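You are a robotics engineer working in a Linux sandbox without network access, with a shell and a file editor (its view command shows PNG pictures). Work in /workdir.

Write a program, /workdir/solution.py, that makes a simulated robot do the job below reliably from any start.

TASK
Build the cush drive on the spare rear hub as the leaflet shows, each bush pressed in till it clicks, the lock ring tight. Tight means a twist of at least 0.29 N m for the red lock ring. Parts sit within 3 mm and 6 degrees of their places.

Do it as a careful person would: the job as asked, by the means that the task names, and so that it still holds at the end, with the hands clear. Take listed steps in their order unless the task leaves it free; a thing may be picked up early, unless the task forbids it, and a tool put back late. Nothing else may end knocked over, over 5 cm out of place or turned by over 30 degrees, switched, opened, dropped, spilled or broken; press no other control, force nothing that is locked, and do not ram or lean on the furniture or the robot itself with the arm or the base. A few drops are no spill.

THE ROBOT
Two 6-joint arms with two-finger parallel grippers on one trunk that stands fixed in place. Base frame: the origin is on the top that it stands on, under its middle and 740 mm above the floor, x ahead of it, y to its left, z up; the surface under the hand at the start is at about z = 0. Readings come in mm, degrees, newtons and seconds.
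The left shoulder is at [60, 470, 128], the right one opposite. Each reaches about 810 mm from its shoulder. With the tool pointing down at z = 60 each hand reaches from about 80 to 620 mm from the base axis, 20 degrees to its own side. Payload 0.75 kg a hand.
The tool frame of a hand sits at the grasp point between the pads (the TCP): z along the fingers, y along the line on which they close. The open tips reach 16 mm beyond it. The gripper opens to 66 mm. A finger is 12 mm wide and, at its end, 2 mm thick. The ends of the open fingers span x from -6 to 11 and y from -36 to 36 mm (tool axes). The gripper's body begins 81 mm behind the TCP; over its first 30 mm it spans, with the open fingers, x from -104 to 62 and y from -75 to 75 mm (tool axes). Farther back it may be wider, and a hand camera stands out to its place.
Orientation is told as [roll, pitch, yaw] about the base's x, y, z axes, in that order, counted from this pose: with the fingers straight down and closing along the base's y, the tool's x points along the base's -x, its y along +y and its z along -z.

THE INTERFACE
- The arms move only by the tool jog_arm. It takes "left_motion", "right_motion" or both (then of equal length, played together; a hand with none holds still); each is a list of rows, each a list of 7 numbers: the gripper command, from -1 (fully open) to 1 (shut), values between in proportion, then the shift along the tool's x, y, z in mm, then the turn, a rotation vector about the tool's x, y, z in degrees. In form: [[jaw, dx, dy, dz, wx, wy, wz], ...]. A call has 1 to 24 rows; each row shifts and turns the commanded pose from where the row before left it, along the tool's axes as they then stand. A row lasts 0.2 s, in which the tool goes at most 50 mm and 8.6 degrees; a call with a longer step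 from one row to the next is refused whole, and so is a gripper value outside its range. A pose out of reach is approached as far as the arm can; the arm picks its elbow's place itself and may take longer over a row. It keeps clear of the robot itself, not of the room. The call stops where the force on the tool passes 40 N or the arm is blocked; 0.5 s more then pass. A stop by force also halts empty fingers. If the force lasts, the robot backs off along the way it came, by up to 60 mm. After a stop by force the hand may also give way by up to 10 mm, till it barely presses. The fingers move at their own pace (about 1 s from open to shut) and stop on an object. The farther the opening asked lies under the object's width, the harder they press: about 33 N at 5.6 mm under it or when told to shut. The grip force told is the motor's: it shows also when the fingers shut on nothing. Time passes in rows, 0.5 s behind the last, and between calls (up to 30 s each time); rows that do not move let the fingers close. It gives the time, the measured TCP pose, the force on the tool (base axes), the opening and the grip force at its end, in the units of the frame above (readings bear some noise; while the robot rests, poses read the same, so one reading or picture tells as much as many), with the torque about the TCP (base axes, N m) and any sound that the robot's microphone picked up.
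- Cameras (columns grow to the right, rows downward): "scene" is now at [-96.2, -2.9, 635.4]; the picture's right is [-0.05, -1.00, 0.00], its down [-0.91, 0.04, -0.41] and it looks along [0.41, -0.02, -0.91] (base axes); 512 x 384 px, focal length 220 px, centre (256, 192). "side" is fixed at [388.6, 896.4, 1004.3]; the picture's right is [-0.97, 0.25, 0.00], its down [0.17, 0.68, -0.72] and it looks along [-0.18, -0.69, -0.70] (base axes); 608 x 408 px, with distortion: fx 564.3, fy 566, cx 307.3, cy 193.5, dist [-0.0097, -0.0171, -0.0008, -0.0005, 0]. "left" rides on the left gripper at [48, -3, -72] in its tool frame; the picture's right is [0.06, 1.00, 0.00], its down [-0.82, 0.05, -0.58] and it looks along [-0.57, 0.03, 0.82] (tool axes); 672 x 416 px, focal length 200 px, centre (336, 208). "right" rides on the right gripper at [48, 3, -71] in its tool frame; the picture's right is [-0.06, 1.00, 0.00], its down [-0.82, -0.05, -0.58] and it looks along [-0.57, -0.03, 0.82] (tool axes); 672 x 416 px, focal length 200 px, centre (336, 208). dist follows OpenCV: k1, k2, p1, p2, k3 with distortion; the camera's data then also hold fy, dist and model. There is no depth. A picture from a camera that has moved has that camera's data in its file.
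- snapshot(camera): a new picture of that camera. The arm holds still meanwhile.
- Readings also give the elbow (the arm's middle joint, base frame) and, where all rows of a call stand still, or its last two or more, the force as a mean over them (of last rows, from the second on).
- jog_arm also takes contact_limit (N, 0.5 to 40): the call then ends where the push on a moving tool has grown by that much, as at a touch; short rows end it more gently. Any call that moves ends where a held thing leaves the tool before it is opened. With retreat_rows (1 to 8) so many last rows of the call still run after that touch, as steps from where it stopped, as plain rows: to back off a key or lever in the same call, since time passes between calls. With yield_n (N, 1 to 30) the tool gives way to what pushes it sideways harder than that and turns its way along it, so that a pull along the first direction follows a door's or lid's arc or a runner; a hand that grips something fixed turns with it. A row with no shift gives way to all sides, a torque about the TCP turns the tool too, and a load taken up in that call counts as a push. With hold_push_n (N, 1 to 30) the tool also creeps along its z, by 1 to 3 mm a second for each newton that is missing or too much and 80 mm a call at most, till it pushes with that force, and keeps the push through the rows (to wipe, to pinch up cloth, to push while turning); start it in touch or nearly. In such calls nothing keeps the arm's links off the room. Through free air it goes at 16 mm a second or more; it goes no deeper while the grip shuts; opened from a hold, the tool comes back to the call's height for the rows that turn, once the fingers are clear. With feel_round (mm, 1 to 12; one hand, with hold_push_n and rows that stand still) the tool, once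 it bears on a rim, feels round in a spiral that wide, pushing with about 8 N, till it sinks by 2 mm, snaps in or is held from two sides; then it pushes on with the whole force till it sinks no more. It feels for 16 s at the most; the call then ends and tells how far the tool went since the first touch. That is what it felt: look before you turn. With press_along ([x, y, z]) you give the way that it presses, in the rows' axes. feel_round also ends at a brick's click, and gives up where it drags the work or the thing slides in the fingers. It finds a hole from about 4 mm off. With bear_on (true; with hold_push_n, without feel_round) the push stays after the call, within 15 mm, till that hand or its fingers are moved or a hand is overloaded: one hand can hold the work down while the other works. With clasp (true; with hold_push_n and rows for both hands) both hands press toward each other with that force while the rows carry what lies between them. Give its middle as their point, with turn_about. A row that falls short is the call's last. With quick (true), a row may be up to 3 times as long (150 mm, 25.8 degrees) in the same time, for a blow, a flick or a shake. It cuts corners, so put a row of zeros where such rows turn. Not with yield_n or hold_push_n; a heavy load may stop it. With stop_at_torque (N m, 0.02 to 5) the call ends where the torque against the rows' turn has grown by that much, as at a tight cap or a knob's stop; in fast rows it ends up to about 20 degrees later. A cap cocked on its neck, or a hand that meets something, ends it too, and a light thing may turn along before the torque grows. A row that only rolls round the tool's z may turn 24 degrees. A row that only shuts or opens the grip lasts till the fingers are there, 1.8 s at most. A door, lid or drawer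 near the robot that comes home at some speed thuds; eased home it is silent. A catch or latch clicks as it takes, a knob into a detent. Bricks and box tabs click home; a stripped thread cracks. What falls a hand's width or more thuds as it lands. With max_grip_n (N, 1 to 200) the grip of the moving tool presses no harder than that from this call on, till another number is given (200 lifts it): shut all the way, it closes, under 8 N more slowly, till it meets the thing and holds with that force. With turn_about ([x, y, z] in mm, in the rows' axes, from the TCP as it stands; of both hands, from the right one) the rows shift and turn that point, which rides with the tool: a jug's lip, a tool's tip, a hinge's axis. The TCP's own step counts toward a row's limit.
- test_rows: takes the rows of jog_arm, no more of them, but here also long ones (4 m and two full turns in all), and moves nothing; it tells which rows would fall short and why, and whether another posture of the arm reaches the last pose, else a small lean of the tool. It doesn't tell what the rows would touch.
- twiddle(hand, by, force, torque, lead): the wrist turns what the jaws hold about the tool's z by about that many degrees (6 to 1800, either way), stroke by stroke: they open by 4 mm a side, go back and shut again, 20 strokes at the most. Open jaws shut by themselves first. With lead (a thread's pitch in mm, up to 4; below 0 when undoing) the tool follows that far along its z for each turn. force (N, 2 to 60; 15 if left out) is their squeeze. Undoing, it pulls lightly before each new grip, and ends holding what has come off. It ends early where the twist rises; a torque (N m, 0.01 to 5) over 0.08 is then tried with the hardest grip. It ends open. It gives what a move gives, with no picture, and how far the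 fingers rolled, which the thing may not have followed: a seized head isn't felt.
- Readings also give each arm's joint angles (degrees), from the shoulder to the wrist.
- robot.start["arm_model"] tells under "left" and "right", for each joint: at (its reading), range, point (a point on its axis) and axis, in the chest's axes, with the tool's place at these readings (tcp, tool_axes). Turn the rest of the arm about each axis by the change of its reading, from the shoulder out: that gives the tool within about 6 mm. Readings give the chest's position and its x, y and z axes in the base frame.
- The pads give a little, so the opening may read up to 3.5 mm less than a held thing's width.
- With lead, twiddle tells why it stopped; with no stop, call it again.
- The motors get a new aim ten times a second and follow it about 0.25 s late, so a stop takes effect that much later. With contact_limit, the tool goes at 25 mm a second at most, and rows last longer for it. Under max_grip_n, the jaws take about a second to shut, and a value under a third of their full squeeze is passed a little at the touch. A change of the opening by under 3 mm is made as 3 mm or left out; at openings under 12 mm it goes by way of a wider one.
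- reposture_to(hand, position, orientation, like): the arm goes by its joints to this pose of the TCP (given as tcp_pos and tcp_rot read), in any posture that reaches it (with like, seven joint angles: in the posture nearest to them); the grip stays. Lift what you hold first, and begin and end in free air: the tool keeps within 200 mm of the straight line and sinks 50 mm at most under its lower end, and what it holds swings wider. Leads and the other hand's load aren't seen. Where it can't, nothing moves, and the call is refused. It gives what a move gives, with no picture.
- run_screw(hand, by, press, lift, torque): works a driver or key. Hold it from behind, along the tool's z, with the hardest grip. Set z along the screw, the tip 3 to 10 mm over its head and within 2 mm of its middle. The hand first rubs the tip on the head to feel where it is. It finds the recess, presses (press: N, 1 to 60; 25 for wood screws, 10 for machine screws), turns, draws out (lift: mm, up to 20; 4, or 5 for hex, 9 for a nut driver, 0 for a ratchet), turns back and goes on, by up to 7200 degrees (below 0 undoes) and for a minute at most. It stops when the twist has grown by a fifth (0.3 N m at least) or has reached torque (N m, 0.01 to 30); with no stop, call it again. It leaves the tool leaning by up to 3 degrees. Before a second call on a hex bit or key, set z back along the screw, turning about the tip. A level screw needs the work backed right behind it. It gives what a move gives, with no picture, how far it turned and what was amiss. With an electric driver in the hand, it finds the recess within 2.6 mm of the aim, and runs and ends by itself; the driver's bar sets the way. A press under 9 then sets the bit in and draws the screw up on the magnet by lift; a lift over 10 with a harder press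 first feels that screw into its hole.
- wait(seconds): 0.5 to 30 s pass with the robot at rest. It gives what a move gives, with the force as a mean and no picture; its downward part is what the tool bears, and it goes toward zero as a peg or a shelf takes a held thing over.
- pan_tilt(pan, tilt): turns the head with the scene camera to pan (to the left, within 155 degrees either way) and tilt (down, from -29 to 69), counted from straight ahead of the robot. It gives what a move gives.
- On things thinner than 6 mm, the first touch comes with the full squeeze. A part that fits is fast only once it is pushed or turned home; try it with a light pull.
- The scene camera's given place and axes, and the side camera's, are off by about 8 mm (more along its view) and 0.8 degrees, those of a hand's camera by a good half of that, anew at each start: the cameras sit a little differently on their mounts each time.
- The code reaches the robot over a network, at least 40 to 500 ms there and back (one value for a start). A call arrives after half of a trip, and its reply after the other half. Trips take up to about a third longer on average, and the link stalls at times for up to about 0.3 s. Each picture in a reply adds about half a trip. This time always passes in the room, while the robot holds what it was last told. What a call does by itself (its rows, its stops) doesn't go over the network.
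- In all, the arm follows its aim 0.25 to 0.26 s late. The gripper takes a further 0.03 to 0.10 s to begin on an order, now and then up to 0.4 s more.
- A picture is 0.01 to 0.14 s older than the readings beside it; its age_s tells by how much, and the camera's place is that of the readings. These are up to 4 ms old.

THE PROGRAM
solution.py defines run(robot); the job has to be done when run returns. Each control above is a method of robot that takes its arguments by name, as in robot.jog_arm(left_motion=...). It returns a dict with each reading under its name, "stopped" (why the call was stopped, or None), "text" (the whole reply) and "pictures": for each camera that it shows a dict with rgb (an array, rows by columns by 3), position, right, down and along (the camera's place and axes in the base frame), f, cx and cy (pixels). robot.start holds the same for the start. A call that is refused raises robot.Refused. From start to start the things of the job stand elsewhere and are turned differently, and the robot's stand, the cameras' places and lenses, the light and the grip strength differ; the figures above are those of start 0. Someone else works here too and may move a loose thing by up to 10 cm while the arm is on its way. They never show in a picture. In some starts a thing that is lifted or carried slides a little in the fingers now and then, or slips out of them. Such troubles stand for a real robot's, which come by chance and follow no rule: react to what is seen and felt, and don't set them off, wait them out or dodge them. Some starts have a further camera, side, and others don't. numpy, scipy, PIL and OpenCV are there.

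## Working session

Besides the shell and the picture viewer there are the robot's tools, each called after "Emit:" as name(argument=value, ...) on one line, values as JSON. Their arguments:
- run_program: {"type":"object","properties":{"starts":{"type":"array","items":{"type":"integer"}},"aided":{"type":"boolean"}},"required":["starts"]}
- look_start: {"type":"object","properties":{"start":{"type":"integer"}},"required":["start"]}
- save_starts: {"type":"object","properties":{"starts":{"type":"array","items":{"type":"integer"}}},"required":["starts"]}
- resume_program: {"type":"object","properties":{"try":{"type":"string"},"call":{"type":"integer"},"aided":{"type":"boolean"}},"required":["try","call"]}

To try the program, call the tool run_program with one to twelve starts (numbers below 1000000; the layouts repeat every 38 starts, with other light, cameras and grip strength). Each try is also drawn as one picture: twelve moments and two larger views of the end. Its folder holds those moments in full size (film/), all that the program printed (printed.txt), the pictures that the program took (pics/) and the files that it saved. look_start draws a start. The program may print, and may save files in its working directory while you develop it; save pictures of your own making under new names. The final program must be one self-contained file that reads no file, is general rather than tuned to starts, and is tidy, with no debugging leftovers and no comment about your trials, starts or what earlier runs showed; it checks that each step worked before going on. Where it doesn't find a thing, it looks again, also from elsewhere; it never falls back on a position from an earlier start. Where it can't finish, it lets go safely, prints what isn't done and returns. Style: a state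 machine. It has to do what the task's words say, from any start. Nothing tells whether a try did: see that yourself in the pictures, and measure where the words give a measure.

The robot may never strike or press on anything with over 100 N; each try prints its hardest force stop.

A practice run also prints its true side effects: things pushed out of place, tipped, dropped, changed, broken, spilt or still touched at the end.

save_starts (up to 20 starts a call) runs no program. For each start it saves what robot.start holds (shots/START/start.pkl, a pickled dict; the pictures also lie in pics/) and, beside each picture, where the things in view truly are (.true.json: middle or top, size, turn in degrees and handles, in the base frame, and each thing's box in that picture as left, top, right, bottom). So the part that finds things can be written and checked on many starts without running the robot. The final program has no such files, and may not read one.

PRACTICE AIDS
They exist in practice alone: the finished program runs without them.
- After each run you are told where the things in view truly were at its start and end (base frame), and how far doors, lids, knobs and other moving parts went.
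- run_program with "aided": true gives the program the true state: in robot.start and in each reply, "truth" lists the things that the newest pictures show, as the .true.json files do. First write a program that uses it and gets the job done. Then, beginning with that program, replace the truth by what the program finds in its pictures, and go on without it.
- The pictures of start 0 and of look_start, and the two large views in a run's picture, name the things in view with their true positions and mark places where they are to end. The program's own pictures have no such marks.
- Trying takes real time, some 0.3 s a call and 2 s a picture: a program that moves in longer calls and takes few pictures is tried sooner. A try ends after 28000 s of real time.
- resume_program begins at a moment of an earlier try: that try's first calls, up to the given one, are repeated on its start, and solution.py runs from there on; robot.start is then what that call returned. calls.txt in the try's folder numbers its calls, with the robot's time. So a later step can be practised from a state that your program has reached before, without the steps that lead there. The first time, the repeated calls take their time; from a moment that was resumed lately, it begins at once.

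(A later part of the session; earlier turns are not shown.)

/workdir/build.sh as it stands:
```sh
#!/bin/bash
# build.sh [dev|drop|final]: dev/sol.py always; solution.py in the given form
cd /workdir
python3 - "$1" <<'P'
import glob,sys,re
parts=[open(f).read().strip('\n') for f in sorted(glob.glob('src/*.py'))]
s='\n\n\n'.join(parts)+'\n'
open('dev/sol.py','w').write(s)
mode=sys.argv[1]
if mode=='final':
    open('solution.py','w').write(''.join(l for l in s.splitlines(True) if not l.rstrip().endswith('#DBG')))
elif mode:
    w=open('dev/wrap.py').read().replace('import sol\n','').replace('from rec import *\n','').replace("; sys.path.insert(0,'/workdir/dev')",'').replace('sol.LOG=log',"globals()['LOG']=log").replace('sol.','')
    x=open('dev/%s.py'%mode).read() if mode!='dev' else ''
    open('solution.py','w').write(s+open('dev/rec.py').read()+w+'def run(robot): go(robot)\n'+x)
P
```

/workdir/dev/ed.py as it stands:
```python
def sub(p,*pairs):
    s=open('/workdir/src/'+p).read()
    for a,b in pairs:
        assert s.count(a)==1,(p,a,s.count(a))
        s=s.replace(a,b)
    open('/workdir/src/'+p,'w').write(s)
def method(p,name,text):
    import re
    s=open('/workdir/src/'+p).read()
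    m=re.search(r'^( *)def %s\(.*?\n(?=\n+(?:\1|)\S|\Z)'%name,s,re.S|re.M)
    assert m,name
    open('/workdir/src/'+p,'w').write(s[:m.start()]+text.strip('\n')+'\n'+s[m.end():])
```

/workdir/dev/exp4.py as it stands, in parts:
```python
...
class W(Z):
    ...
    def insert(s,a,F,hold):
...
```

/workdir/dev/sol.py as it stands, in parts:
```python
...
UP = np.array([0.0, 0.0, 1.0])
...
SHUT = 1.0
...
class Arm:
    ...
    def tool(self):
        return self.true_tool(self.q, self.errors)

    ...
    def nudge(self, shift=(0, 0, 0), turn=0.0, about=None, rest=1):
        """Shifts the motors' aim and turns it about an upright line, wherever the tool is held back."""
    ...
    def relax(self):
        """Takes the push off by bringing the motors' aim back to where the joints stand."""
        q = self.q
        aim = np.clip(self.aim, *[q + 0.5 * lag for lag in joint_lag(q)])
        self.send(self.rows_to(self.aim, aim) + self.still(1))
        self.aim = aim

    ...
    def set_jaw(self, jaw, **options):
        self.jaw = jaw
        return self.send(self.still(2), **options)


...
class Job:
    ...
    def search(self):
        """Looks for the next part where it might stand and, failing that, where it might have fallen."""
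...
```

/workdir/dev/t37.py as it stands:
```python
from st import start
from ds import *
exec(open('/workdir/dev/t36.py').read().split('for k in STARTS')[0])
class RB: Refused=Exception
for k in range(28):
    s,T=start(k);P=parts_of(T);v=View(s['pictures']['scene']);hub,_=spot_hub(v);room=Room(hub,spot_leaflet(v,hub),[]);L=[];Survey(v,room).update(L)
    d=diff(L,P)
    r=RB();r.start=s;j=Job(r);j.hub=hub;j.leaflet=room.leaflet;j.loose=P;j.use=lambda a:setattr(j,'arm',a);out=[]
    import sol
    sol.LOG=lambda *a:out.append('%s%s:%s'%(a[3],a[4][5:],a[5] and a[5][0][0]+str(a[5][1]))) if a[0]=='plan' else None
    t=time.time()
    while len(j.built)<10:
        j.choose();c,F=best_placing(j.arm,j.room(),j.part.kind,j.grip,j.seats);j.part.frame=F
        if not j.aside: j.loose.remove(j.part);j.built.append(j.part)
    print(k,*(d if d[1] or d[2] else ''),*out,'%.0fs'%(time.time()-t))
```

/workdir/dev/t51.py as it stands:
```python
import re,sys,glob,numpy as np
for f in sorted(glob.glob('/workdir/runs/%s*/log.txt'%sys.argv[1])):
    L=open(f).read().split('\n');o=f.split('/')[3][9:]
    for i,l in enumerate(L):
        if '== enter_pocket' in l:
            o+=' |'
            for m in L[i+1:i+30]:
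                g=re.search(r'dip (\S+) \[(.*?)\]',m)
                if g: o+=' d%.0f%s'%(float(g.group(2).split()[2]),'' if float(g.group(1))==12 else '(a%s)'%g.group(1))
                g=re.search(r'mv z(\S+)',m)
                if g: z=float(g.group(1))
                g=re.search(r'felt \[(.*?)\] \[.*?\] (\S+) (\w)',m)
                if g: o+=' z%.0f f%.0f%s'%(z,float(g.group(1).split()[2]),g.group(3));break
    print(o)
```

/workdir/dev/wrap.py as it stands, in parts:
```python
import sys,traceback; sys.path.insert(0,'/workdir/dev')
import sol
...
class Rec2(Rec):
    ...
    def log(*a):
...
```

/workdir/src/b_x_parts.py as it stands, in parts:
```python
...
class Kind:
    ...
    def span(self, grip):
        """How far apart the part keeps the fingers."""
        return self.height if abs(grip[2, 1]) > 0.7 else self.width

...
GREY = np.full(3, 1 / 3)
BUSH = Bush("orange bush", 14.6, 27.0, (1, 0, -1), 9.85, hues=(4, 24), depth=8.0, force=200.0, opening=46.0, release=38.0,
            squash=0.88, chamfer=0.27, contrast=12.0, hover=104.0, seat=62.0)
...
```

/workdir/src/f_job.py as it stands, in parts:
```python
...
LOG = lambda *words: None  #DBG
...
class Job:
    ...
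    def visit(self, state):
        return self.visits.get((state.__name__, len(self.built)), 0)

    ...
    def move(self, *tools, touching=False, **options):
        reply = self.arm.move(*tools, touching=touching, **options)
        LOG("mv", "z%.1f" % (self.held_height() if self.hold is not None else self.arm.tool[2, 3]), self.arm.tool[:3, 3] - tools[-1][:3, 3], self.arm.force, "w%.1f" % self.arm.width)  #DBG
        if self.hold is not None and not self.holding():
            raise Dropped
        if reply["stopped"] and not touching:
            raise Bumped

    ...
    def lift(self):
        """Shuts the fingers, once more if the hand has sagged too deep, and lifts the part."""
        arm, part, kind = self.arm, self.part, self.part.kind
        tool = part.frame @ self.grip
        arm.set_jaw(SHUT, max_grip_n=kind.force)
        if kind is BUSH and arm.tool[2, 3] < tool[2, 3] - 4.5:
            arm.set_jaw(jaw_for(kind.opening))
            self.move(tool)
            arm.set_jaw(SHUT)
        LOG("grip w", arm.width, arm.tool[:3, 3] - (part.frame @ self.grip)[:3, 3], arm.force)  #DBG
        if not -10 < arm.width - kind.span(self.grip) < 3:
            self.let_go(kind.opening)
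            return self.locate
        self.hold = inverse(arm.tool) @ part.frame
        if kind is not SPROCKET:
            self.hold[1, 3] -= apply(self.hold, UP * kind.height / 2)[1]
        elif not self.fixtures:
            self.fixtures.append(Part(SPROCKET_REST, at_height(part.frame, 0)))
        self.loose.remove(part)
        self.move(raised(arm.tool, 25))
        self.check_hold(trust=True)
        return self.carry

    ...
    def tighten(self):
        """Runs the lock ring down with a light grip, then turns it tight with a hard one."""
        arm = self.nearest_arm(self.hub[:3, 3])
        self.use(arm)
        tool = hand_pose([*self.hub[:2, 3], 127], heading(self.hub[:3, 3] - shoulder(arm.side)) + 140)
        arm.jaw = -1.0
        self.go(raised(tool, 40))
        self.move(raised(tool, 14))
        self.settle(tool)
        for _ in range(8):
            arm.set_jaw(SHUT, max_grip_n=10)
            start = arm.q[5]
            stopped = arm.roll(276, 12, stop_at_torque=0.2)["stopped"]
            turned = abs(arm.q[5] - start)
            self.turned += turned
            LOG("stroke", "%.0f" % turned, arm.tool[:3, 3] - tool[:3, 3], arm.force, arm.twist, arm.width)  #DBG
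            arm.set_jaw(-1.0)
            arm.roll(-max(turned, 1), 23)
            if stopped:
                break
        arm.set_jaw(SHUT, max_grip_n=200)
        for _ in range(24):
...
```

```bash
cd /workdir && ./lg 047_start55 | awk -F'[][]' '($2>=167 && $2<=184) || ($2>=295 && $2<=306)' | grep -v map | cut -c1-100; python3 - <<'E'
import sys;sys.path.insert(0,'/workdir/dev')
from ed import *
sub('f_job.py',('''            self.move(tool)
            arm.set_jaw(SHUT)
''','''            for _ in range(8):
                if arm.tool[2, 3] < tool[2, 3] - 2.5:
                    arm.nudge(2.5 * UP)
            arm.set_jaw(SHUT)
'''))
E

```

```text
[167] mv z129.9 [-4.22 -2.66 -4.13] [-5.6 12. -3.2] w37.4
[167] == press_home 2 t=197
[167] == choose 2 t=197
[167] plan orange bush [195.75 122.3 0.] cost 13.9 ('right', 10)
[170] mv z249.5 [-0.5 0.4 -0.52] [1.8 0.4 -4.3] w65.5
[170] == locate 2 t=203
[173] mv z73.9 [-0.46 0.69 -4.56] [-3.3 -15.3 -3.1] w66.1
[174] found [193.91 120.97 0.26] [-1.84 -1.33 0.26] share 0.94 92
[174] == grasp 2 t=211
[176] mv z51.1 [-0.15 -1.14 -2.65] [-0.2 0.9 1.9] w45.8
[177] again [0.09 -0.28 -1.15] share 0.95 92
[177] TRUE-belief [-1.91 1.03 0.24] tilt 0 vs 0.0
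[179] mv z34.1 [0.26 -0.27 -0.51] [0.9 3. 3.6] w45.8
[179] == lift 2 t=216
[182] mv z39.5 [0.53 0.29 4.92] [1.9 7.4 -2.6] w45.5
[183] grip w 25.5 [-0.39 -0.4 5.02] [1.7 2.9 0.5]
[184] mv z23.3 [-0.22 -1.13 -0.8] [-0.1 2.4 -2.4] w25.5
[295] mv z130.0 [-2.96 -0.24 -3.39] [-0.6 -2.1 -4.8] w38.1
[295] == press_home 4 t=362
[295] == choose 4 t=362
[295] plan orange bush [124.69 73.93 0.] cost 7.4 ('right', 0)
[295] == locate 4 t=362
[298] mv z79.9 [0.96 3.89 1.89] [0.9 4.3 3.5] w66.1
[299] found [124.13 78.76 -1.12] [-0.56 4.83 -1.12] share 0.92 90
[299] == grasp 4 t=367
[301] mv z55.1 [0.03 -0.4 3.21] [2.5 16.8 0.4] w45.8
[302] again [-0.37 -0.05 0.38] share 0.92 90
[302] TRUE-belief [-2.13 1.24 1.62] tilt 0 vs 0.0
[304] mv z37.3 [-0.24 0.16 3.03] [1.8 16. -0.8] w45.8
[304] == lift 4 t=371
[305] grip w 25.5 [-0.82 0.47 3.67] [1.4 14.7 0.2]
[306] mv z24.7 [-0.14 -0.75 0.39] [0.1 -2.2 -4.8] w25.5
```

```bash
cd /workdir && python3 - <<'E'
import re,glob,numpy as np
R=[]
for f in sum([glob.glob('/workdir/runs/%s*/log.txt'%a) for a in ('035','036','039','046','047')],[]):
    T=open(f).read()
    for m in re.finditer(r'grip w (\S+) \[([^\]]*)\](.*?)(?=grip w|\Z)',T,re.S):
        b=m.group(3)
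        if '== enter_pocket' not in b: continue
        g=re.search(r'felt \[(.*?)\]',b)
        bad='== withdraw' in b or float(g.group(1).split()[2])>3.7
        R.append((float(m.group(2).split()[2]),bad,'SLID' in b.split('== enter_pocket')[0]))
R=np.array(R)
for lo,hi in ((-9,-4.5),(-4.5,-3),(-3,-2),(-2,-1),(-1,0),(0,1),(1,2),(2,9)):
    m=(R[:,0]>=lo)&(R[:,0]<hi);print(lo,hi,m.sum(),int(R[m,1].sum()))
print('slid',R[R[:,2]>0][:,:2].tolist())
E
```

```text
-9 -4.5 5 2
-4.5 -3 11 1
-3 -2 23 1
-2 -1 58 3
-1 0 80 10
0 1 6 0
1 2 2 0
2 9 3 2
slid [[-0.5, 0.0], [-1.92, 0.0], [-0.92, 0.0], [-2.23, 0.0], [-0.34, 0.0], [-1.38, 0.0], [-0.21, 0.0]]
```

```bash
cd /workdir && python3 - <<'E'
import sys;sys.path.insert(0,'/workdir/dev')
from ed import *
s=open('/workdir/src/f_job.py').read()
a=s.index('        """Shuts the fingers, once more');b=s.index('        LOG("grip w"')
open('/workdir/src/f_job.py','w').write(s[:a]+'''        """Shuts the fingers and lifts the part, if they hold it as planned."""
        arm, part, kind = self.arm, self.part, self.part.kind
        arm.relax()
        arm.set_jaw(SHUT, max_grip_n=kind.force)
'''+s[b:])
sub('f_job.py',('''        if not -10 < arm.width - kind.span(self.grip) < 3:
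''','''        depth_will_do = -4 < arm.tool[2, 3] - (part.frame @ self.grip)[2, 3] < 2.8 or self.visit(self.lift) > 2
        if not (depth_will_do and -10 < arm.width - kind.span(self.grip) < 3):
'''))
sub('b_x_parts.py',('hues=(4, 24), depth=8.0','hues=(4, 24), depth=9.0'))
E
./build.sh dev; cd dev; OMP_NUM_THREADS=1 python3 t37.py | grep -c "inf\|aside"; cat > ../gz <<'E'
#!/usr/bin/env python3
import re,glob,sys,collections,numpy as np
S=collections.defaultdict(list)
for f in glob.glob('/workdir/runs/%s*/log.txt'%sys.argv[1]):
    for l in open(f):
        m=re.search(r'\] plan ([a-z ]+?) \[',l)
        if m: k=m.group(1)
        m=re.search(r'grip w \S+ \[(.*?)\]',l)
        if m: S[k].append(float(m.group(1).split()[2]))
for k,v in S.items(): print(k,len(v),'%.1f+-%.1f'%(np.mean(v),np.std(v)),sorted(v)[:2],sorted(v)[-2:])
E
chmod +x ../gz; ../gz 046
```

```text
0
orange bush 64 -1.6+-1.6 [-8.04, -8.0] [0.35, 1.31]
blue spacer 14 -1.0+-0.8 [-2.58, -1.94] [0.29, 0.3]
drive flange 13 -1.3+-0.9 [-2.98, -2.59] [-0.4, -0.07]
sprocket 12 -0.1+-1.2 [-2.32, -2.31] [1.11, 1.25]
red lock ring 13 -1.2+-0.9 [-2.48, -1.96] [-0.87, 1.55]
black collar 12 -1.4+-0.8 [-3.61, -1.9] [-0.84, 0.01]
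```

Emit:
run_program(starts=[60,61,62,63,64,65,76,77,78,79,80,81])

```text
start 60: the program ran to its end; ended at 689 s after 545 calls; force stops 0; side effects: none; picture: runs/048_start60/film.png
truly, at the start (base frame, mm): blue inner spacer middle [127.0, 228.0, 6.0], turned 93.0 degrees; five-pin drive flange middle [423.0, 142.0, 24.0], turned 179.0 degrees; quick-change sprocket middle [347.0, -218.0, 23.0], turned -77.0 degrees; black axle collar middle [40.0, -166.0, 10.0], turned -158.0 degrees; orange cush bush middle [310.0, 144.0, 14.0], turned 11.0 degrees; orange cush bush middle [338.0, 304.0, 14.0], turned 36.0 degrees; orange cush bush middle [424.0, 255.0, 14.0], turned 119.0 degrees; orange cush bush middle [123.0, 57.0, 14.0], turned -70.0 degrees; orange cush bush middle [443.0, -32.0, 14.0], turned 141.0 degrees; red lock ring middle [132.0, -158.0, 7.0], turned 50.0 degrees; steel drip pan middle [453.0, -472.0, 10.0], turned -92.0 degrees; awning hub grease tin middle [508.0, -479.0, 34.0], turned -92.0 degrees; awning contact spray can middle [628.0, -477.0, 107.0], turned -92.0 degrees; black sprocket rest middle [347.0, -218.0, 10.0], turned -87.0 degrees; steel drip pan middle [483.0, 488.0, 10.0], turned -92.0 degrees
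truly, at the end (base frame, mm): blue inner spacer middle [273.0, 14.0, 84.0], turned 64.0 degrees; five-pin drive flange middle [269.0, 11.0, 97.0], turned 124.0 degrees; quick-change sprocket middle [273.0, 14.0, 101.0], turned -165.0 degrees; black axle collar middle [273.0, 14.0, 130.0], turned 49.0 degrees; orange cush bush middle [235.0, -12.0, 76.0], turned 95.0 degrees; orange cush bush middle [237.0, 42.0, 76.0], turned 14.0 degrees; orange cush bush middle [289.0, 57.0, 76.0], turned 62.0 degrees; orange cush bush middle [286.0, -30.0, 76.0], turned -66.0 degrees; orange cush bush middle [319.0, 12.0, 76.0], turned 65.0 degrees; red lock ring middle [273.0, 14.0, 111.0], turned -5.0 degrees; steel drip pan middle [453.0, -472.0, 10.0], turned -92.0 degrees; awning hub grease tin middle [508.0, -479.0, 34.0], turned -92.0 degrees; black sprocket rest middle [347.0, -219.0, 10.0], turned -87.0 degrees; steel drip pan middle [483.0, 488.0, 10.0], turned -92.0 degrees; awning contact spray can middle [628.0, -477.0, 107.0], turned -92.0 degrees; awning chain lube can middle [658.0, 482.0, 107.0], turned -92.0 degrees
The cush drive is built.

start 61: the program ran to its end; ended at 842 s after 477 calls; force stops 0; side effects: none; picture: runs/048_start61/film.png
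truly, at the start (base frame, mm): blue inner spacer middle [351.0, 113.0, 6.0], turned 149.0 degrees; five-pin drive flange middle [390.0, 230.0, 24.0], turned 0.0 degrees; quick-change sprocket middle [278.0, -293.0, 23.0], turned -84.0 degrees; black axle collar middle [323.0, -135.0, 10.0], turned 170.0 degrees; orange cush bush middle [244.0, 210.0, 14.0], turned 134.0 degrees; orange cush bush middle [98.0, -43.0, 14.0], turned -151.0 degrees; orange cush bush middle [263.0, 309.0, 14.0], turned -90.0 degrees; orange cush bush middle [131.0, 174.0, 14.0], turned -107.0 degrees; orange cush bush middle [181.0, 145.0, 14.0], turned 169.0 degrees; red lock ring middle [95.0, 58.0, 7.0], turned -63.0 degrees; awning hub grease tin middle [475.0, -510.0, 34.0], turned -91.0 degrees; steel drip pan middle [420.0, -503.0, 10.0], turned -91.0 degrees; black sprocket rest middle [278.0, -293.0, 10.0], turned -94.0 degrees; awning contact spray can middle [595.0, -508.0, 107.0], turned -91.0 degrees; steel drip pan middle [443.0, 456.0, 10.0], turned -91.0 degrees; awning chain lube can middle [618.0, 452.0, 107.0], turned -91.0 degrees
truly, at the end (base frame, mm): blue inner spacer middle [237.0, -19.0, 84.0], turned 141.0 degrees; five-pin drive flange middle [233.0, -21.0, 97.0], turned 124.0 degrees; quick-change sprocket middle [237.0, -19.0, 101.0], turned -165.0 degrees; black axle collar middle [237.0, -19.0, 130.0], turned 123.0 degrees; orange cush bush middle [252.0, 25.0, 76.0], turned 93.0 degrees; orange cush bush middle [250.0, -63.0, 76.0], turned -7.0 degrees; orange cush bush middle [200.0, 9.0, 76.0], turned -120.0 degrees; orange cush bush middle [199.0, -45.0, 76.0], turned 7.0 degrees; orange cush bush middle [283.0, -20.0, 76.0], turned 66.0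 degrees; red lock ring middle [237.0, -19.0, 111.0], turned 23.0 degrees; black sprocket rest middle [278.0, -292.0, 10.0], turned -94.0 degrees; steel drip pan middle [420.0, -503.0, 10.0], turned -91.0 degrees; steel drip pan middle [443.0, 456.0, 10.0], turned -91.0 degrees; awning hub grease tin middle [475.0, -510.0, 34.0], turned -91.0 degrees; awning contact spray can middle [595.0, -508.0, 107.0], turned -91.0 degrees; awning chain lube can middle [618.0, 452.0, 107.0], turned -91.0 degrees
The cush drive is built.

start 62: the program ran to its end; ended at 690 s after 471 calls; force stops 0; side effects: none; picture: runs/048_start62/film.png
truly, at the start (base frame, mm): blue inner spacer middle [323.0, 353.0, 6.0], turned 27.0 degrees; five-pin drive flange middle [379.0, 153.0, 24.0], turned 116.0 degrees; quick-change sprocket middle [354.0, -251.0, 23.0], turned -90.0 degrees; black axle collar middle [440.0, -24.0, 10.0], turned 146.0 degrees; orange cush bush middle [158.0, 11.0, 14.0], turned 116.0 degrees; orange cush bush middle [230.0, 144.0, 14.0], turned 137.0 degrees; orange cush bush middle [66.0, 111.0, 14.0], turned 143.0 degrees; orange cush bush middle [94.0, 51.0, 14.0], turned -37.0 degrees; orange cush bush middle [110.0, 164.0, 14.0], turned 68.0 degrees; red lock ring middle [94.0, -73.0, 7.0], turned -46.0 degrees; black sprocket rest middle [354.0, -251.0, 10.0], turned -100.0 degrees; cush drive leaflet middle [613.0, 71.0, 133.0], turned -93.0 degrees; steel drip pan middle [489.0, 461.0, 10.0], turned -94.0 degrees
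truly, at the end (base frame, mm): blue inner spacer middle [261.0, -4.0, 84.0], turned 26.0 degrees; five-pin drive flange middle [263.0, 0.0, 97.0], turned -23.0 degrees; quick-change sprocket middle [261.0, -4.0, 101.0], turned -166.0 degrees; black axle collar middle [261.0, -4.0, 130.0], turned 93.0 degrees; orange cush bush middle [307.0, -8.0, 76.0], turned 155.0 degrees; orange cush bush middle [278.0, 38.0, 76.0], turned 112.0 degrees; orange cush bush middle [222.0, -29.0, 76.0], turned -107.0 degrees; orange cush bush middle [272.0, -49.0, 76.0], turned -10.0 degrees; orange cush bush middle [226.0, 25.0, 76.0], turned 103.0 degrees; red lock ring middle [261.0, -4.0, 111.0], turned 4.0 degrees; steel drip pan middle [422.0, -497.0, 10.0], turned -94.0 degrees; black sprocket rest middle [355.0, -250.0, 10.0], turned -100.0 degrees; awning hub grease tin middle [477.0, -506.0, 34.0], turned -94.0 degrees; steel drip pan middle [489.0, 461.0, 10.0], turned -94.0 degrees; awning contact spray can middle [597.0, -509.0, 107.0], turned -94.0 degrees; awning chain lube can middle [663.0, 449.0, 107.0], turned -94.0 degrees
The cush drive is built.

start 63: the program ran to its end; ended at 645 s after 451 calls; force stops 0; side effects: none; picture: runs/048_start63/film.png
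truly, at the start (base frame, mm): blue inner spacer middle [392.0, -35.0, 6.0], turned 69.0 degrees; five-pin drive flange middle [365.0, 198.0, 24.0], turned -96.0 degrees; quick-change sprocket middle [338.0, -204.0, 23.0], turned -82.0 degrees; black axle collar middle [182.0, -136.0, 10.0], turned -58.0 degrees; orange cush bush middle [85.0, 66.0, 14.0], turned -128.0 degrees; orange cush bush middle [252.0, 191.0, 14.0], turned 131.0 degrees; orange cush bush middle [306.0, 320.0, 14.0], turned -156.0 degrees; orange cush bush middle [46.0, 146.0, 14.0], turned -36.0 degrees; orange cush bush middle [105.0, 206.0, 14.0], turned 44.0 degrees; red lock ring middle [16.0, -110.0, 7.0], turned 163.0 degrees; awning hub grease tin middle [471.0, -503.0, 34.0], turned -91.0 degrees; steel drip pan middle [417.0, -497.0, 10.0], turned -91.0 degrees; awning contact spray can middle [592.0, -501.0, 107.0], turned -91.0 degrees; steel drip pan middle [438.0, 463.0, 10.0], turned -91.0 degrees; awning chain lube can middle [613.0, 459.0, 107.0], turned -91.0 degrees; black sprocket rest middle [338.0, -204.0, 10.0], turned -92.0 degrees
truly, at the end (base frame, mm): blue inner spacer middle [232.0, -13.0, 84.0], turned 17.0 degrees; five-pin drive flange middle [228.0, -16.0, 97.0], turned 124.0 degrees; quick-change sprocket middle [232.0, -13.0, 101.0], turned -19.0 degrees; black axle collar middle [232.0, -13.0, 130.0], turned -59.0 degrees; orange cush bush middle [245.0, -57.0, 76.0], turned -111.0 degrees; orange cush bush middle [194.0, -39.0, 76.0], turned -166.0 degrees; orange cush bush middle [195.0, 15.0, 76.0], turned -167.0 degrees; orange cush bush middle [278.0, -14.0, 76.0], turned -145.0 degrees; orange cush bush middle [247.0, 30.0, 76.0], turned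 18.0 degrees; red lock ring middle [232.0, -13.0, 111.0], turned -87.0 degrees; steel drip pan middle [417.0, -497.0, 10.0], turned -91.0 degrees; steel drip pan middle [438.0, 463.0, 10.0], turned -91.0 degrees; awning hub grease tin middle [471.0, -503.0, 34.0], turned -91.0 degrees; black sprocket rest middle [338.0, -203.0, 10.0], turned -92.0 degrees; awning contact spray can middle [592.0, -501.0, 107.0], turned -91.0 degrees; awning chain lube can middle [613.0, 459.0, 107.0], turned -91.0 degrees
The cush drive is built.

start 64: the program ran to its end; ended at 697 s after 472 calls; force stops 0; side effects: none; picture: runs/048_start64/film.png
truly, at the start (base frame, mm): blue inner spacer middle [157.0, 99.0, 6.0], turned -3.0 degrees; five-pin drive flange middle [356.0, 245.0, 24.0], turned 96.0 degrees; quick-change sprocket middle [397.0, -159.0, 23.0], turned -77.0 degrees; black axle collar middle [107.0, -60.0, 10.0], turned -56.0 degrees; orange cush bush middle [248.0, 275.0, 14.0], turned 66.0 degrees; orange cush bush middle [406.0, 118.0, 14.0], turned 11.0 degrees; orange cush bush middle [175.0, 170.0, 14.0], turned 91.0 degrees; orange cush bush middle [357.0, 373.0, 14.0], turned 63.0 degrees; orange cush bush middle [156.0, 226.0, 14.0], turned 178.0 degrees; red lock ring middle [486.0, 83.0, 7.0], turned -169.0 degrees; steel drip pan middle [422.0, 549.0, 10.0], turned -84.0 degrees; awning chain lube can middle [596.0, 568.0, 107.0], turned -84.0 degrees; steel drip pan middle [527.0, -405.0, 10.0], turned -84.0 degrees; awning hub grease tin middle [582.0, -404.0, 34.0], turned -84.0 degrees
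truly, at the end (base frame, mm): blue inner spacer middle [281.0, 50.0, 84.0], turned 104.0 degrees; five-pin drive flange middle [277.0, 53.0, 97.0], turned 60.0 degrees; quick-change sprocket middle [281.0, 50.0, 101.0], turned 132.0 degrees; black axle collar middle [281.0, 51.0, 130.0], turned -46.0 degrees; orange cush bush middle [290.0, 96.0, 76.0], turned 39.0 degrees; orange cush bush middle [300.0, 9.0, 76.0], turned 3.0 degrees; orange cush bush middle [247.0, 20.0, 76.0], turned -172.0 degrees; orange cush bush middle [241.0, 74.0, 76.0], turned 24.0 degrees; orange cush bush middle [326.0, 56.0, 76.0], turned 75.0 degrees; red lock ring middle [281.0, 51.0, 111.0], turned -5.0 degrees; steel drip pan middle [422.0, 549.0, 10.0], turned -84.0 degrees; steel drip pan middle [527.0, -405.0, 10.0], turned -84.0 degrees; awning chain lube can middle [596.0, 568.0, 107.0], turned -84.0 degrees; black sprocket rest middle [397.0, -158.0, 10.0], turned -87.0 degrees; awning hub grease tin middle [582.0, -404.0, 34.0], turned -84.0 degrees
The cush drive is built.

start 65: the program ran to its end; ended at 679 s after 501 calls; force stops 0; side effects: none; picture: runs/048_start65/film.png
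truly, at the start (base frame, mm): blue inner spacer middle [147.0, 330.0, 6.0], turned 75.0 degrees; five-pin drive flange middle [312.0, 235.0, 24.0], turned 179.0 degrees; quick-change sprocket middle [400.0, -237.0, 23.0], turned -70.0 degrees; black axle collar middle [42.0, -189.0, 10.0], turned -129.0 degrees; orange cush bush middle [186.0, 263.0, 14.0], turned 116.0 degrees; orange cush bush middle [423.0, 76.0, 14.0], turned 163.0 degrees; orange cush bush middle [149.0, 91.0, 14.0], turned 84.0 degrees; orange cush bush middle [231.0, -135.0, 14.0], turned -80.0 degrees; orange cush bush middle [450.0, -31.0, 14.0], turned -73.0 degrees; red lock ring middle [414.0, -110.0, 7.0], turned 41.0 degrees; black sprocket rest middle [400.0, -237.0, 10.0], turned -80.0 degrees; cush drive leaflet middle [618.0, 112.0, 133.0], turned -87.0 degrees; steel drip pan middle [431.0, 507.0, 10.0], turned -84.0 degrees
truly, at the end (base frame, mm): blue inner spacer middle [285.0, 10.0, 84.0], turned 64.0 degrees; five-pin drive flange middle [281.0, 12.0, 97.0], turned 60.0 degrees; quick-change sprocket middle [285.0, 9.0, 101.0], turned -157.0 degrees; black axle collar middle [285.0, 10.0, 130.0], turned 72.0 degrees; orange cush bush middle [245.0, 33.0, 76.0], turned 115.0 degrees; orange cush bush middle [331.0, 15.0, 76.0], turned 45.0 degrees; orange cush bush middle [295.0, 55.0, 76.0], turned 55.0 degrees; orange cush bush middle [251.0, -21.0, 76.0], turned -84.0 degrees; orange cush bush middle [304.0, -32.0, 76.0], turned -30.0 degrees; red lock ring middle [285.0, 10.0, 111.0], turned -19.0 degrees; steel drip pan middle [431.0, 507.0, 10.0], turned -84.0 degrees; black sprocket rest middle [400.0, -237.0, 10.0], turned -80.0 degrees; steel drip pan middle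 [528.0, -448.0, 10.0], turned -84.0 degrees; awning chain lube can middle [605.0, 525.0, 107.0], turned -84.0 degrees; awning hub grease tin middle [583.0, -447.0, 34.0], turned -84.0 degrees; awning contact spray can middle [702.0, -430.0, 107.0], turned -84.0 degrees
The cush drive is built.

start 76: the program ran to its end; ended at 741 s after 540 calls; force stops 0; side effects: none; picture: runs/048_start76/film.png
truly, at the start (base frame, mm): blue inner spacer middle [140.0, 146.0, 6.0], turned -68.0 degrees; five-pin drive flange middle [24.0, 228.0, 24.0], turned 78.0 degrees; quick-change sprocket middle [283.0, -255.0, 23.0], turned -93.0 degrees; black axle collar middle [100.0, -159.0, 10.0], turned -33.0 degrees; orange cush bush middle [113.0, 81.0, 14.0], turned -37.0 degrees; orange cush bush middle [302.0, 179.0, 14.0], turned -173.0 degrees; orange cush bush middle [416.0, 35.0, 14.0], turned 44.0 degrees; orange cush bush middle [123.0, 9.0, 14.0], turned -33.0 degrees; orange cush bush middle [217.0, 229.0, 14.0], turned -53.0 degrees; red lock ring middle [402.0, -84.0, 7.0], turned 152.0 degrees; black sprocket rest middle [283.0, -255.0, 10.0], turned -103.0 degrees; cush drive leaflet middle [574.0, 63.0, 133.0], turned -91.0 degrees; steel drip pan middle [472.0, 486.0, 10.0], turned -91.0 degrees
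truly, at the end (base frame, mm): blue inner spacer middle [273.0, 8.0, 84.0], turned -36.0 degrees; five-pin drive flange middle [274.0, 4.0, 97.0], turned -163.0 degrees; quick-change sprocket middle [272.0, 7.0, 101.0], turned 125.0 degrees; black axle collar middle [273.0, 8.0, 130.0], turned -173.0 degrees; orange cush bush middle [235.0, -19.0, 76.0], turned -65.0 degrees; orange cush bush middle [287.0, 51.0, 76.0], turned 142.0 degrees; orange cush bush middle [318.0, 7.0, 76.0], turned -34.0 degrees; orange cush bush middle [286.0, -36.0, 76.0], turned 39.0 degrees; orange cush bush middle [236.0, 35.0, 76.0], turned -41.0 degrees; red lock ring middle [273.0, 8.0, 111.0], turned 84.0 degrees; black sprocket rest middle [283.0, -254.0, 10.0], turned -103.0 degrees; steel drip pan middle [463.0, -474.0, 10.0], turned -91.0 degrees; steel drip pan middle [472.0, 486.0, 10.0], turned -91.0 degrees; awning hub grease tin middle [518.0, -480.0, 34.0], turned -91.0 degrees; awning contact spray can middle [638.0, -476.0, 107.0], turned -91.0 degrees; awning chain lube can middle [647.0, 484.0, 107.0], turned -91.0 degrees
The cush drive is built.

start 77: the program ran to its end; ended at 802 s after 487 calls; force stops 0; side effects: none; picture: runs/048_start77/film.png
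truly, at the start (base frame, mm): blue inner spacer middle [196.0, 211.0, 6.0], turned 50.0 degrees; five-pin drive flange middle [433.0, -36.0, 24.0], turned 60.0 degrees; quick-change sprocket middle [330.0, -256.0, 23.0], turned -80.0 degrees; black axle collar middle [141.0, 33.0, 10.0], turned 161.0 degrees; orange cush bush middle [429.0, 75.0, 14.0], turned 58.0 degrees; orange cush bush middle [286.0, 179.0, 14.0], turned -180.0 degrees; orange cush bush middle [79.0, 179.0, 14.0], turned -96.0 degrees; orange cush bush middle [374.0, 152.0, 14.0], turned 112.0 degrees; orange cush bush middle [475.0, 290.0, 14.0], turned -172.0 degrees; red lock ring middle [64.0, -116.0, 7.0], turned -54.0 degrees; awning hub grease tin middle [470.0, -544.0, 34.0], turned -97.0 degrees; steel drip pan middle [416.0, -533.0, 10.0], turned -97.0 degrees; awning contact spray can middle [590.0, -554.0, 107.0], turned -97.0 degrees; black sprocket rest middle [330.0, -256.0, 10.0], turned -90.0 degrees; steel drip pan middle [530.0, 420.0, 10.0], turned -97.0 degrees
truly, at the end (base frame, mm): blue inner spacer middle [279.0, -33.0, 84.0], turned 29.0 degrees; five-pin drive flange middle [276.0, -30.0, 97.0], turned 47.0 degrees; quick-change sprocket middle [280.0, -33.0, 101.0], turned -26.0 degrees; black axle collar middle [279.0, -33.0, 130.0], turned 138.0 degrees; orange cush bush middle [288.0, -78.0, 76.0], turned 52.0 degrees; orange cush bush middle [298.0, 9.0, 76.0], turned 114.0 degrees; orange cush bush middle [239.0, -56.0, 76.0], turned -7.0 degrees; orange cush bush middle [325.0, -39.0, 76.0], turned 30.0 degrees; orange cush bush middle [245.0, -2.0, 76.0], turned 145.0 degrees; red lock ring middle [279.0, -33.0, 111.0], turned -69.0 degrees; black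 sprocket rest middle [331.0, -256.0, 10.0], turned -90.0 degrees; steel drip pan middle [416.0, -533.0, 10.0], turned -97.0 degrees; awning hub grease tin middle [470.0, -544.0, 34.0], turned -97.0 degrees; steel drip pan middle [530.0, 420.0, 10.0], turned -97.0 degrees; awning contact spray can middle [590.0, -554.0, 107.0], turned -97.0 degrees; awning chain lube can middle [703.0, 400.0, 107.0], turned -97.0 degrees
The cush drive is built.

start 78: the program ran to its end; ended at 588 s after 423 calls; force stops 0; side effects: none; picture: runs/048_start78/film.png
truly, at the start (base frame, mm): blue inner spacer middle [80.0, 73.0, 6.0], turned 12.0 degrees; five-pin drive flange middle [399.0, 189.0, 24.0], turned 153.0 degrees; quick-change sprocket middle [340.0, -277.0, 23.0], turned -90.0 degrees; black axle collar middle [185.0, -137.0, 10.0], turned 124.0 degrees; orange cush bush middle [254.0, 302.0, 14.0], turned 14.0 degrees; orange cush bush middle [205.0, 205.0, 14.0], turned 179.0 degrees; orange cush bush middle [366.0, 324.0, 14.0], turned 58.0 degrees; orange cush bush middle [114.0, 8.0, 14.0], turned 60.0 degrees; orange cush bush middle [488.0, 50.0, 14.0], turned 106.0 degrees; red lock ring middle [474.0, -58.0, 7.0], turned 145.0 degrees; black sprocket rest middle [340.0, -277.0, 10.0], turned -100.0 degrees; steel drip pan middle [494.0, 465.0, 10.0], turned -91.0 degrees; awning chain lube can middle [669.0, 462.0, 107.0], turned -91.0 degrees; cush drive leaflet middle [643.0, 19.0, 133.0], turned -89.0 degrees
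truly, at the end (base frame, mm): blue inner spacer middle [288.0, -11.0, 84.0], turned 4.0 degrees; five-pin drive flange middle [285.0, -13.0, 97.0], turned 124.0 degrees; quick-change sprocket middle [289.0, -10.0, 101.0], turned 124.0 degrees; black axle collar middle [288.0, -10.0, 130.0], turned 125.0 degrees; orange cush bush middle [304.0, 33.0, 76.0], turned -24.0 degrees; orange cush bush middle [251.0, -37.0, 76.0], turned -80.0 degrees; orange cush bush middle [252.0, 17.0, 76.0], turned 51.0 degrees; orange cush bush middle [302.0, -54.0, 76.0], turned 129.0 degrees; orange cush bush middle [334.0, -11.0, 76.0], turned 134.0 degrees; red lock ring middle [288.0, -10.0, 111.0], turned -161.0 degrees; black sprocket rest middle [340.0, -276.0, 10.0], turned -100.0 degrees; steel drip pan middle [473.0, -494.0, 10.0], turned -91.0 degrees; steel drip pan middle [494.0, 465.0, 10.0], turned -91.0 degrees; awning hub grease tin middle [528.0, -501.0, 34.0], turned -91.0 degrees; awning contact spray can middle [648.0, -498.0, 107.0], turned -91.0 degrees; awning chain lube can middle [669.0, 462.0, 107.0], turned -91.0 degrees
The cush drive is built.

start 79: the program ran to its end; ended at 630 s after 501 calls; force stops 0; side effects: none; picture: runs/048_start79/film.png
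truly, at the start (base frame, mm): blue inner spacer middle [207.0, 269.0, 6.0], turned -51.0 degrees; five-pin drive flange middle [331.0, 186.0, 24.0], turned -95.0 degrees; quick-change sprocket middle [360.0, -312.0, 23.0], turned -91.0 degrees; black axle collar middle [78.0, -147.0, 10.0], turned 96.0 degrees; orange cush bush middle [465.0, 227.0, 14.0], turned -144.0 degrees; orange cush bush middle [35.0, 200.0, 14.0], turned 163.0 degrees; orange cush bush middle [409.0, 73.0, 14.0], turned -149.0 degrees; orange cush bush middle [128.0, 72.0, 14.0], turned 16.0 degrees; orange cush bush middle [213.0, 165.0, 14.0], turned -38.0 degrees; red lock ring middle [473.0, -31.0, 7.0], turned 22.0 degrees; black sprocket rest middle [360.0, -312.0, 10.0], turned -101.0 degrees; cush drive leaflet middle [639.0, 19.0, 133.0], turned -95.0 degrees; steel drip pan middle [521.0, 430.0, 10.0], turned -96.0 degrees
truly, at the end (base frame, mm): blue inner spacer middle [281.0, -29.0, 84.0], turned -88.0 degrees; five-pin drive flange middle [285.0, -29.0, 97.0], turned -96.0 degrees; quick-change sprocket middle [281.0, -29.0, 101.0], turned 48.0 degrees; black axle collar middle [280.0, -30.0, 130.0], turned 80.0 degrees; orange cush bush middle [246.0, 1.0, 76.0], turned -156.0 degrees; orange cush bush middle [299.0, 13.0, 76.0], turned 134.0 degrees; orange cush bush middle [326.0, -34.0, 76.0], turned 61.0 degrees; orange cush bush middle [291.0, -74.0, 76.0], turned 19.0 degrees; orange cush bush middle [241.0, -53.0, 76.0], turned 34.0 degrees; red lock ring middle [281.0, -29.0, 111.0], turned 51.0 degrees; black sprocket rest middle [360.0, -312.0, 10.0], turned -101.0 degrees; steel drip pan middle [428.0, -526.0, 10.0], turned -96.0 degrees; awning hub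 grease tin middle [483.0, -536.0, 34.0], turned -96.0 degrees; steel drip pan middle [521.0, 430.0, 10.0], turned -96.0 degrees; awning contact spray can middle [602.0, -543.0, 107.0], turned -96.0 degrees; awning chain lube can middle [695.0, 413.0, 107.0], turned -96.0 degrees
The cush drive is built.

start 80: the program ran to its end; ended at 638 s after 484 calls; force stops 0; side effects: none; picture: runs/048_start80/film.png
truly, at the start (base frame, mm): blue inner spacer middle [257.0, 91.0, 6.0], turned -133.0 degrees; five-pin drive flange middle [374.0, 260.0, 24.0], turned -66.0 degrees; quick-change sprocket middle [343.0, -285.0, 23.0], turned -87.0 degrees; black axle collar middle [160.0, 88.0, 10.0], turned -9.0 degrees; orange cush bush middle [212.0, 243.0, 14.0], turned -78.0 degrees; orange cush bush middle [-2.0, 215.0, 14.0], turned -36.0 degrees; orange cush bush middle [401.0, 71.0, 14.0], turned -156.0 degrees; orange cush bush middle [425.0, -2.0, 14.0], turned 117.0 degrees; orange cush bush middle [130.0, -83.0, 14.0], turned -100.0 degrees; red lock ring middle [92.0, -314.0, 7.0], turned -175.0 degrees; black sprocket rest middle [343.0, -285.0, 10.0], turned -97.0 degrees; cush drive leaflet middle [623.0, -100.0, 133.0], turned -89.0 degrees
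truly, at the end (base frame, mm): blue inner spacer middle [272.0, -59.0, 84.0], turned -137.0 degrees; five-pin drive flange middle [277.0, -59.0, 97.0], turned -85.0 degrees; quick-change sprocket middle [272.0, -59.0, 101.0], turned -85.0 degrees; black axle collar middle [272.0, -59.0, 130.0], turned -35.0 degrees; orange cush bush middle [282.0, -14.0, 76.0], turned -108.0 degrees; orange cush bush middle [233.0, -36.0, 76.0], turned 22.0 degrees; orange cush bush middle [290.0, -101.0, 76.0], turned -136.0 degrees; orange cush bush middle [318.0, -55.0, 76.0], turned -135.0 degrees; orange cush bush middle [238.0, -90.0, 76.0], turned -157.0 degrees; red lock ring middle [272.0, -59.0, 111.0], turned 137.0 degrees; black sprocket rest middle [343.0, -285.0, 10.0], turned -97.0 degrees; steel drip pan middle [422.0, 437.0, 10.0], turned -85.0 degrees; steel drip pan middle [511.0, -519.0, 10.0], turned -85.0 degrees; awning chain lube can middle [596.0, 453.0, 107.0], turned -85.0 degrees; awning hub grease tin middle [566.0, -519.0, 34.0], turned -85.0 degrees; awning contact spray can middle [685.0, -503.0, 107.0], turned -85.0 degrees
The cush drive is built.

start 81: the program ran to its end; ended at 635 s after 525 calls; force stops 0; side effects: none; picture: runs/048_start81/film.png
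truly, at the start (base frame, mm): blue inner spacer middle [401.0, 293.0, 6.0], turned 49.0 degrees; five-pin drive flange middle [325.0, 170.0, 24.0], turned -68.0 degrees; quick-change sprocket middle [360.0, -201.0, 23.0], turned -82.0 degrees; black axle collar middle [314.0, -374.0, 10.0], turned 67.0 degrees; orange cush bush middle [443.0, 89.0, 14.0], turned -68.0 degrees; orange cush bush middle [400.0, -1.0, 14.0], turned 66.0 degrees; orange cush bush middle [118.0, 25.0, 14.0], turned -135.0 degrees; orange cush bush middle [142.0, -159.0, 14.0], turned 38.0 degrees; orange cush bush middle [156.0, 92.0, 14.0], turned -84.0 degrees; red lock ring middle [139.0, -257.0, 7.0], turned 160.0 degrees; black sprocket rest middle [360.0, -201.0, 10.0], turned -92.0 degrees; cush drive leaflet middle [617.0, 75.0, 133.0], turned -91.0 degrees; steel drip pan middle [460.0, 437.0, 10.0], turned -91.0 degrees
truly, at the end (base frame, mm): five-pin drive flange middle [263.0, -40.0, 97.0], turned -91.0 degrees; quick-change sprocket middle [259.0, -40.0, 101.0], turned -20.0 degrees; black axle collar middle [259.0, -40.0, 130.0], turned 113.0 degrees; orange cush bush middle [222.0, -13.0, 76.0], turned -61.0 degrees; orange cush bush middle [305.0, -41.0, 76.0], turned -175.0 degrees; orange cush bush middle [272.0, -84.0, 76.0], turned -20.0 degrees; orange cush bush middle [221.0, -67.0, 76.0], turned 24.0 degrees; orange cush bush middle [273.0, 3.0, 76.0], turned -117.0 degrees; red lock ring middle [259.0, -40.0, 111.0], turned 156.0 degrees; steel drip pan middle [460.0, 437.0, 10.0], turned -91.0 degrees; steel drip pan middle [448.0, -523.0, 10.0], turned -91.0 degrees; awning hub grease tin middle [503.0, -528.0, 34.0], turned -91.0 degrees; black sprocket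 rest middle [360.0, -201.0, 10.0], turned -92.0 degrees; awning chain lube can middle [635.0, 435.0, 107.0], turned -91.0 degrees; awning contact spray can middle [623.0, -525.0, 107.0], turned -91.0 degrees
The cush drive is built.
```

```bash
cd /workdir; ./ev 048; python3 dev/t51.py 048; ./gz 048
```

```text
60 snaps 5 press 2 lower 5 twist 0.1 0.33 0.62 z 104.08 turn 1107 take_b2@167 SLID@306 take_b4@306 
61 snaps 5 press 2 lower 5 twist 0.3 0.53 z 103.51 turn 1088 SLID@76 LEFT[373] thud[373] recove8@373 search8@376 SLID@400 
62 snaps 5 press 2 lower 5 twist 0.33 0.45 0.61 z 103.17 turn 1087 
63 snaps 5 press 0 lower 5 twist 0.14 0.34 0.51 z 103. turn 1108 
64 snaps 5 press 3 lower 5 twist 0.38 0.43 0.56 z 103.46 turn 1377 
65 snaps 5 press 2 lower 5 twist 0.41 0.49 0.58 z 103.66 turn 1063 take_b0@86 
76 snaps 5 press 3 lower 5 twist 0.37 0.46 0.55 z 103.47 turn 1099 LEFT[407] recove8@407 search8@410 
77 snaps 5 press 3 lower 5 twist 0.44 0.49 0.59 z 103.62 turn 1092 
78 snaps 5 press 1 lower 5 twist 0.05 0.26 0.63 z 103.34 turn 1090 
79 snaps 5 press 2 lower 5 twist 0.17 0.51 z 103.66 turn 1092 examin3@170 aside@[174] examin3@178 aside@[182] 
80 snaps 5 press 3 lower 5 twist 0.21 0.48 0.57 z 103.33 turn 1093 SLID@259 
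81 snaps 5 press 3 lower 5 twist 0.22 0.5 0.55 z 103.77 turn 1097 take_b3@228 LEFT[398] recove7@398 search7@401 
60 | d-4 z64 f-0T | d-3 z64 f1F | d-4 | d-5 z65 f-0T | d-4 z66 f1F | d-2 d-4 | d-4 z68 f-0T
61 | d-5 z66 f-0F | d-5 z66 f-1T | d-2 z68 f-0F | d-4 z67 f-1T | d-4 z65 f0T
62 | d-4 z66 f-1T | d-4 z67 f-1T | d-5 z65 f0F | d-5 z64 f-1T | d-3 z67 f3F
63 | d-4 z65 f-1T | d-5 z64 f-1T | d-6 z68 f-1T | d-5 d-3 z68 f-1T | d-3 z68 f-1T | d-3 z63 f-0T
64 | d-5 z65 f-1T | d-6 z65 f0F | d-6 z68 f-1T | d-2 d-4 z69 f-0F | d-4 z69 f-0F | d-4 z64 f-0F
65 | d-6 | d-5 z64 f0F | d-3 z65 f-1T | d-5 z63 f-1T | d-4 z66 f0F | d-3 z68 f-1T
76 | d-5 z66 f-1T | d-5 z65 f-1T | d-5 z63 f-0F | d-1 d-2 z67 f-0F | d-4 z66 f-1T
77 | d-5 z66 f-0F | d-3 z66 f0F | d-5 z65 f-2T | d-6 z65 f-2T | d-4 d-5 z66 f-1F | d-5 z66 f-1F
78 | d-5 z66 f-1T | d-5 z65 f0F | d-5 z66 f-1T | d-6 z69 f-1T | d-6 z64 f-0T
79 | d-4 z65 f-0T | d-4 z67 f-1T | d-4 z68 f1F | d-0 d-1 d-2 d-2 z69 f0T | d-4 z65 f0F
80 | d-6 z66 f-1T | d-5 z67 f-1T | d-5 z64 f-0F | d-5 z67 f-1F | d-4 d-3 | d-3 z69 f-0F
81 | d-4 z65 f0F | d-5 z65 f-1T | d-6 z63 f-0F | d-6 | d-5 z65 f-1T | d-4 z67 f-1F
orange bush 67 -1.0+-1.3 [-6.03, -5.64] [0.58, 0.73]
blue spacer 12 -0.6+-0.7 [-1.68, -1.44] [0.4, 0.6]
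drive flange 12 -1.2+-0.8 [-2.3, -2.06] [-0.19, 0.12]
sprocket 13 0.8+-1.0 [-1.64, -0.34] [1.91, 1.99]
red lock ring 14 -0.8+-1.1 [-3.58, -1.5] [0.91, 1.52]
black collar 13 -1.1+-1.5 [-4.79, -2.56] [0.42, 1.92]
```

```bash
cd /workdir && cat build.sh && wc -l src/* && ls
```

```text
#!/bin/bash
# build.sh [dev|drop|final]: dev/sol.py always; solution.py in the given form
cd /workdir
python3 - "$1" <<'P'
import glob,sys,re
parts=[open(f).read().strip('\n') for f in sorted(glob.glob('src/*.py'))]
s='\n\n\n'.join(parts)+'\n'
open('dev/sol.py','w').write(s)
mode=sys.argv[1]
if mode=='final':
    open('solution.py','w').write(''.join(l for l in s.splitlines(True) if not l.rstrip().endswith('#DBG')))
elif mode:
    w=open('dev/wrap.py').read().replace('import sol\n','').replace('from rec import *\n','').replace("; sys.path.insert(0,'/workdir/dev')",'').replace('sol.LOG=log',"globals()['LOG']=log").replace('sol.','')
    x=open('dev/%s.py'%mode).read() if mode!='dev' else ''
    open('solution.py','w').write(s+open('dev/rec.py').read()+w+'def run(robot): go(robot)\n'+x)
P
    9 src/0_head.py
  162 src/a_geom.py
  289 src/b_vision.py
  256 src/b_x_parts.py
  256 src/c_arm.py
  191 src/d_room.py
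   96 src/e_survey.py
  592 src/f_job.py
 1851 total
build.sh
dev
ev
gz
lg
lst.py
mont.py
pics
rm.py
runs
shots
solution.py
src
src_old
start0
```

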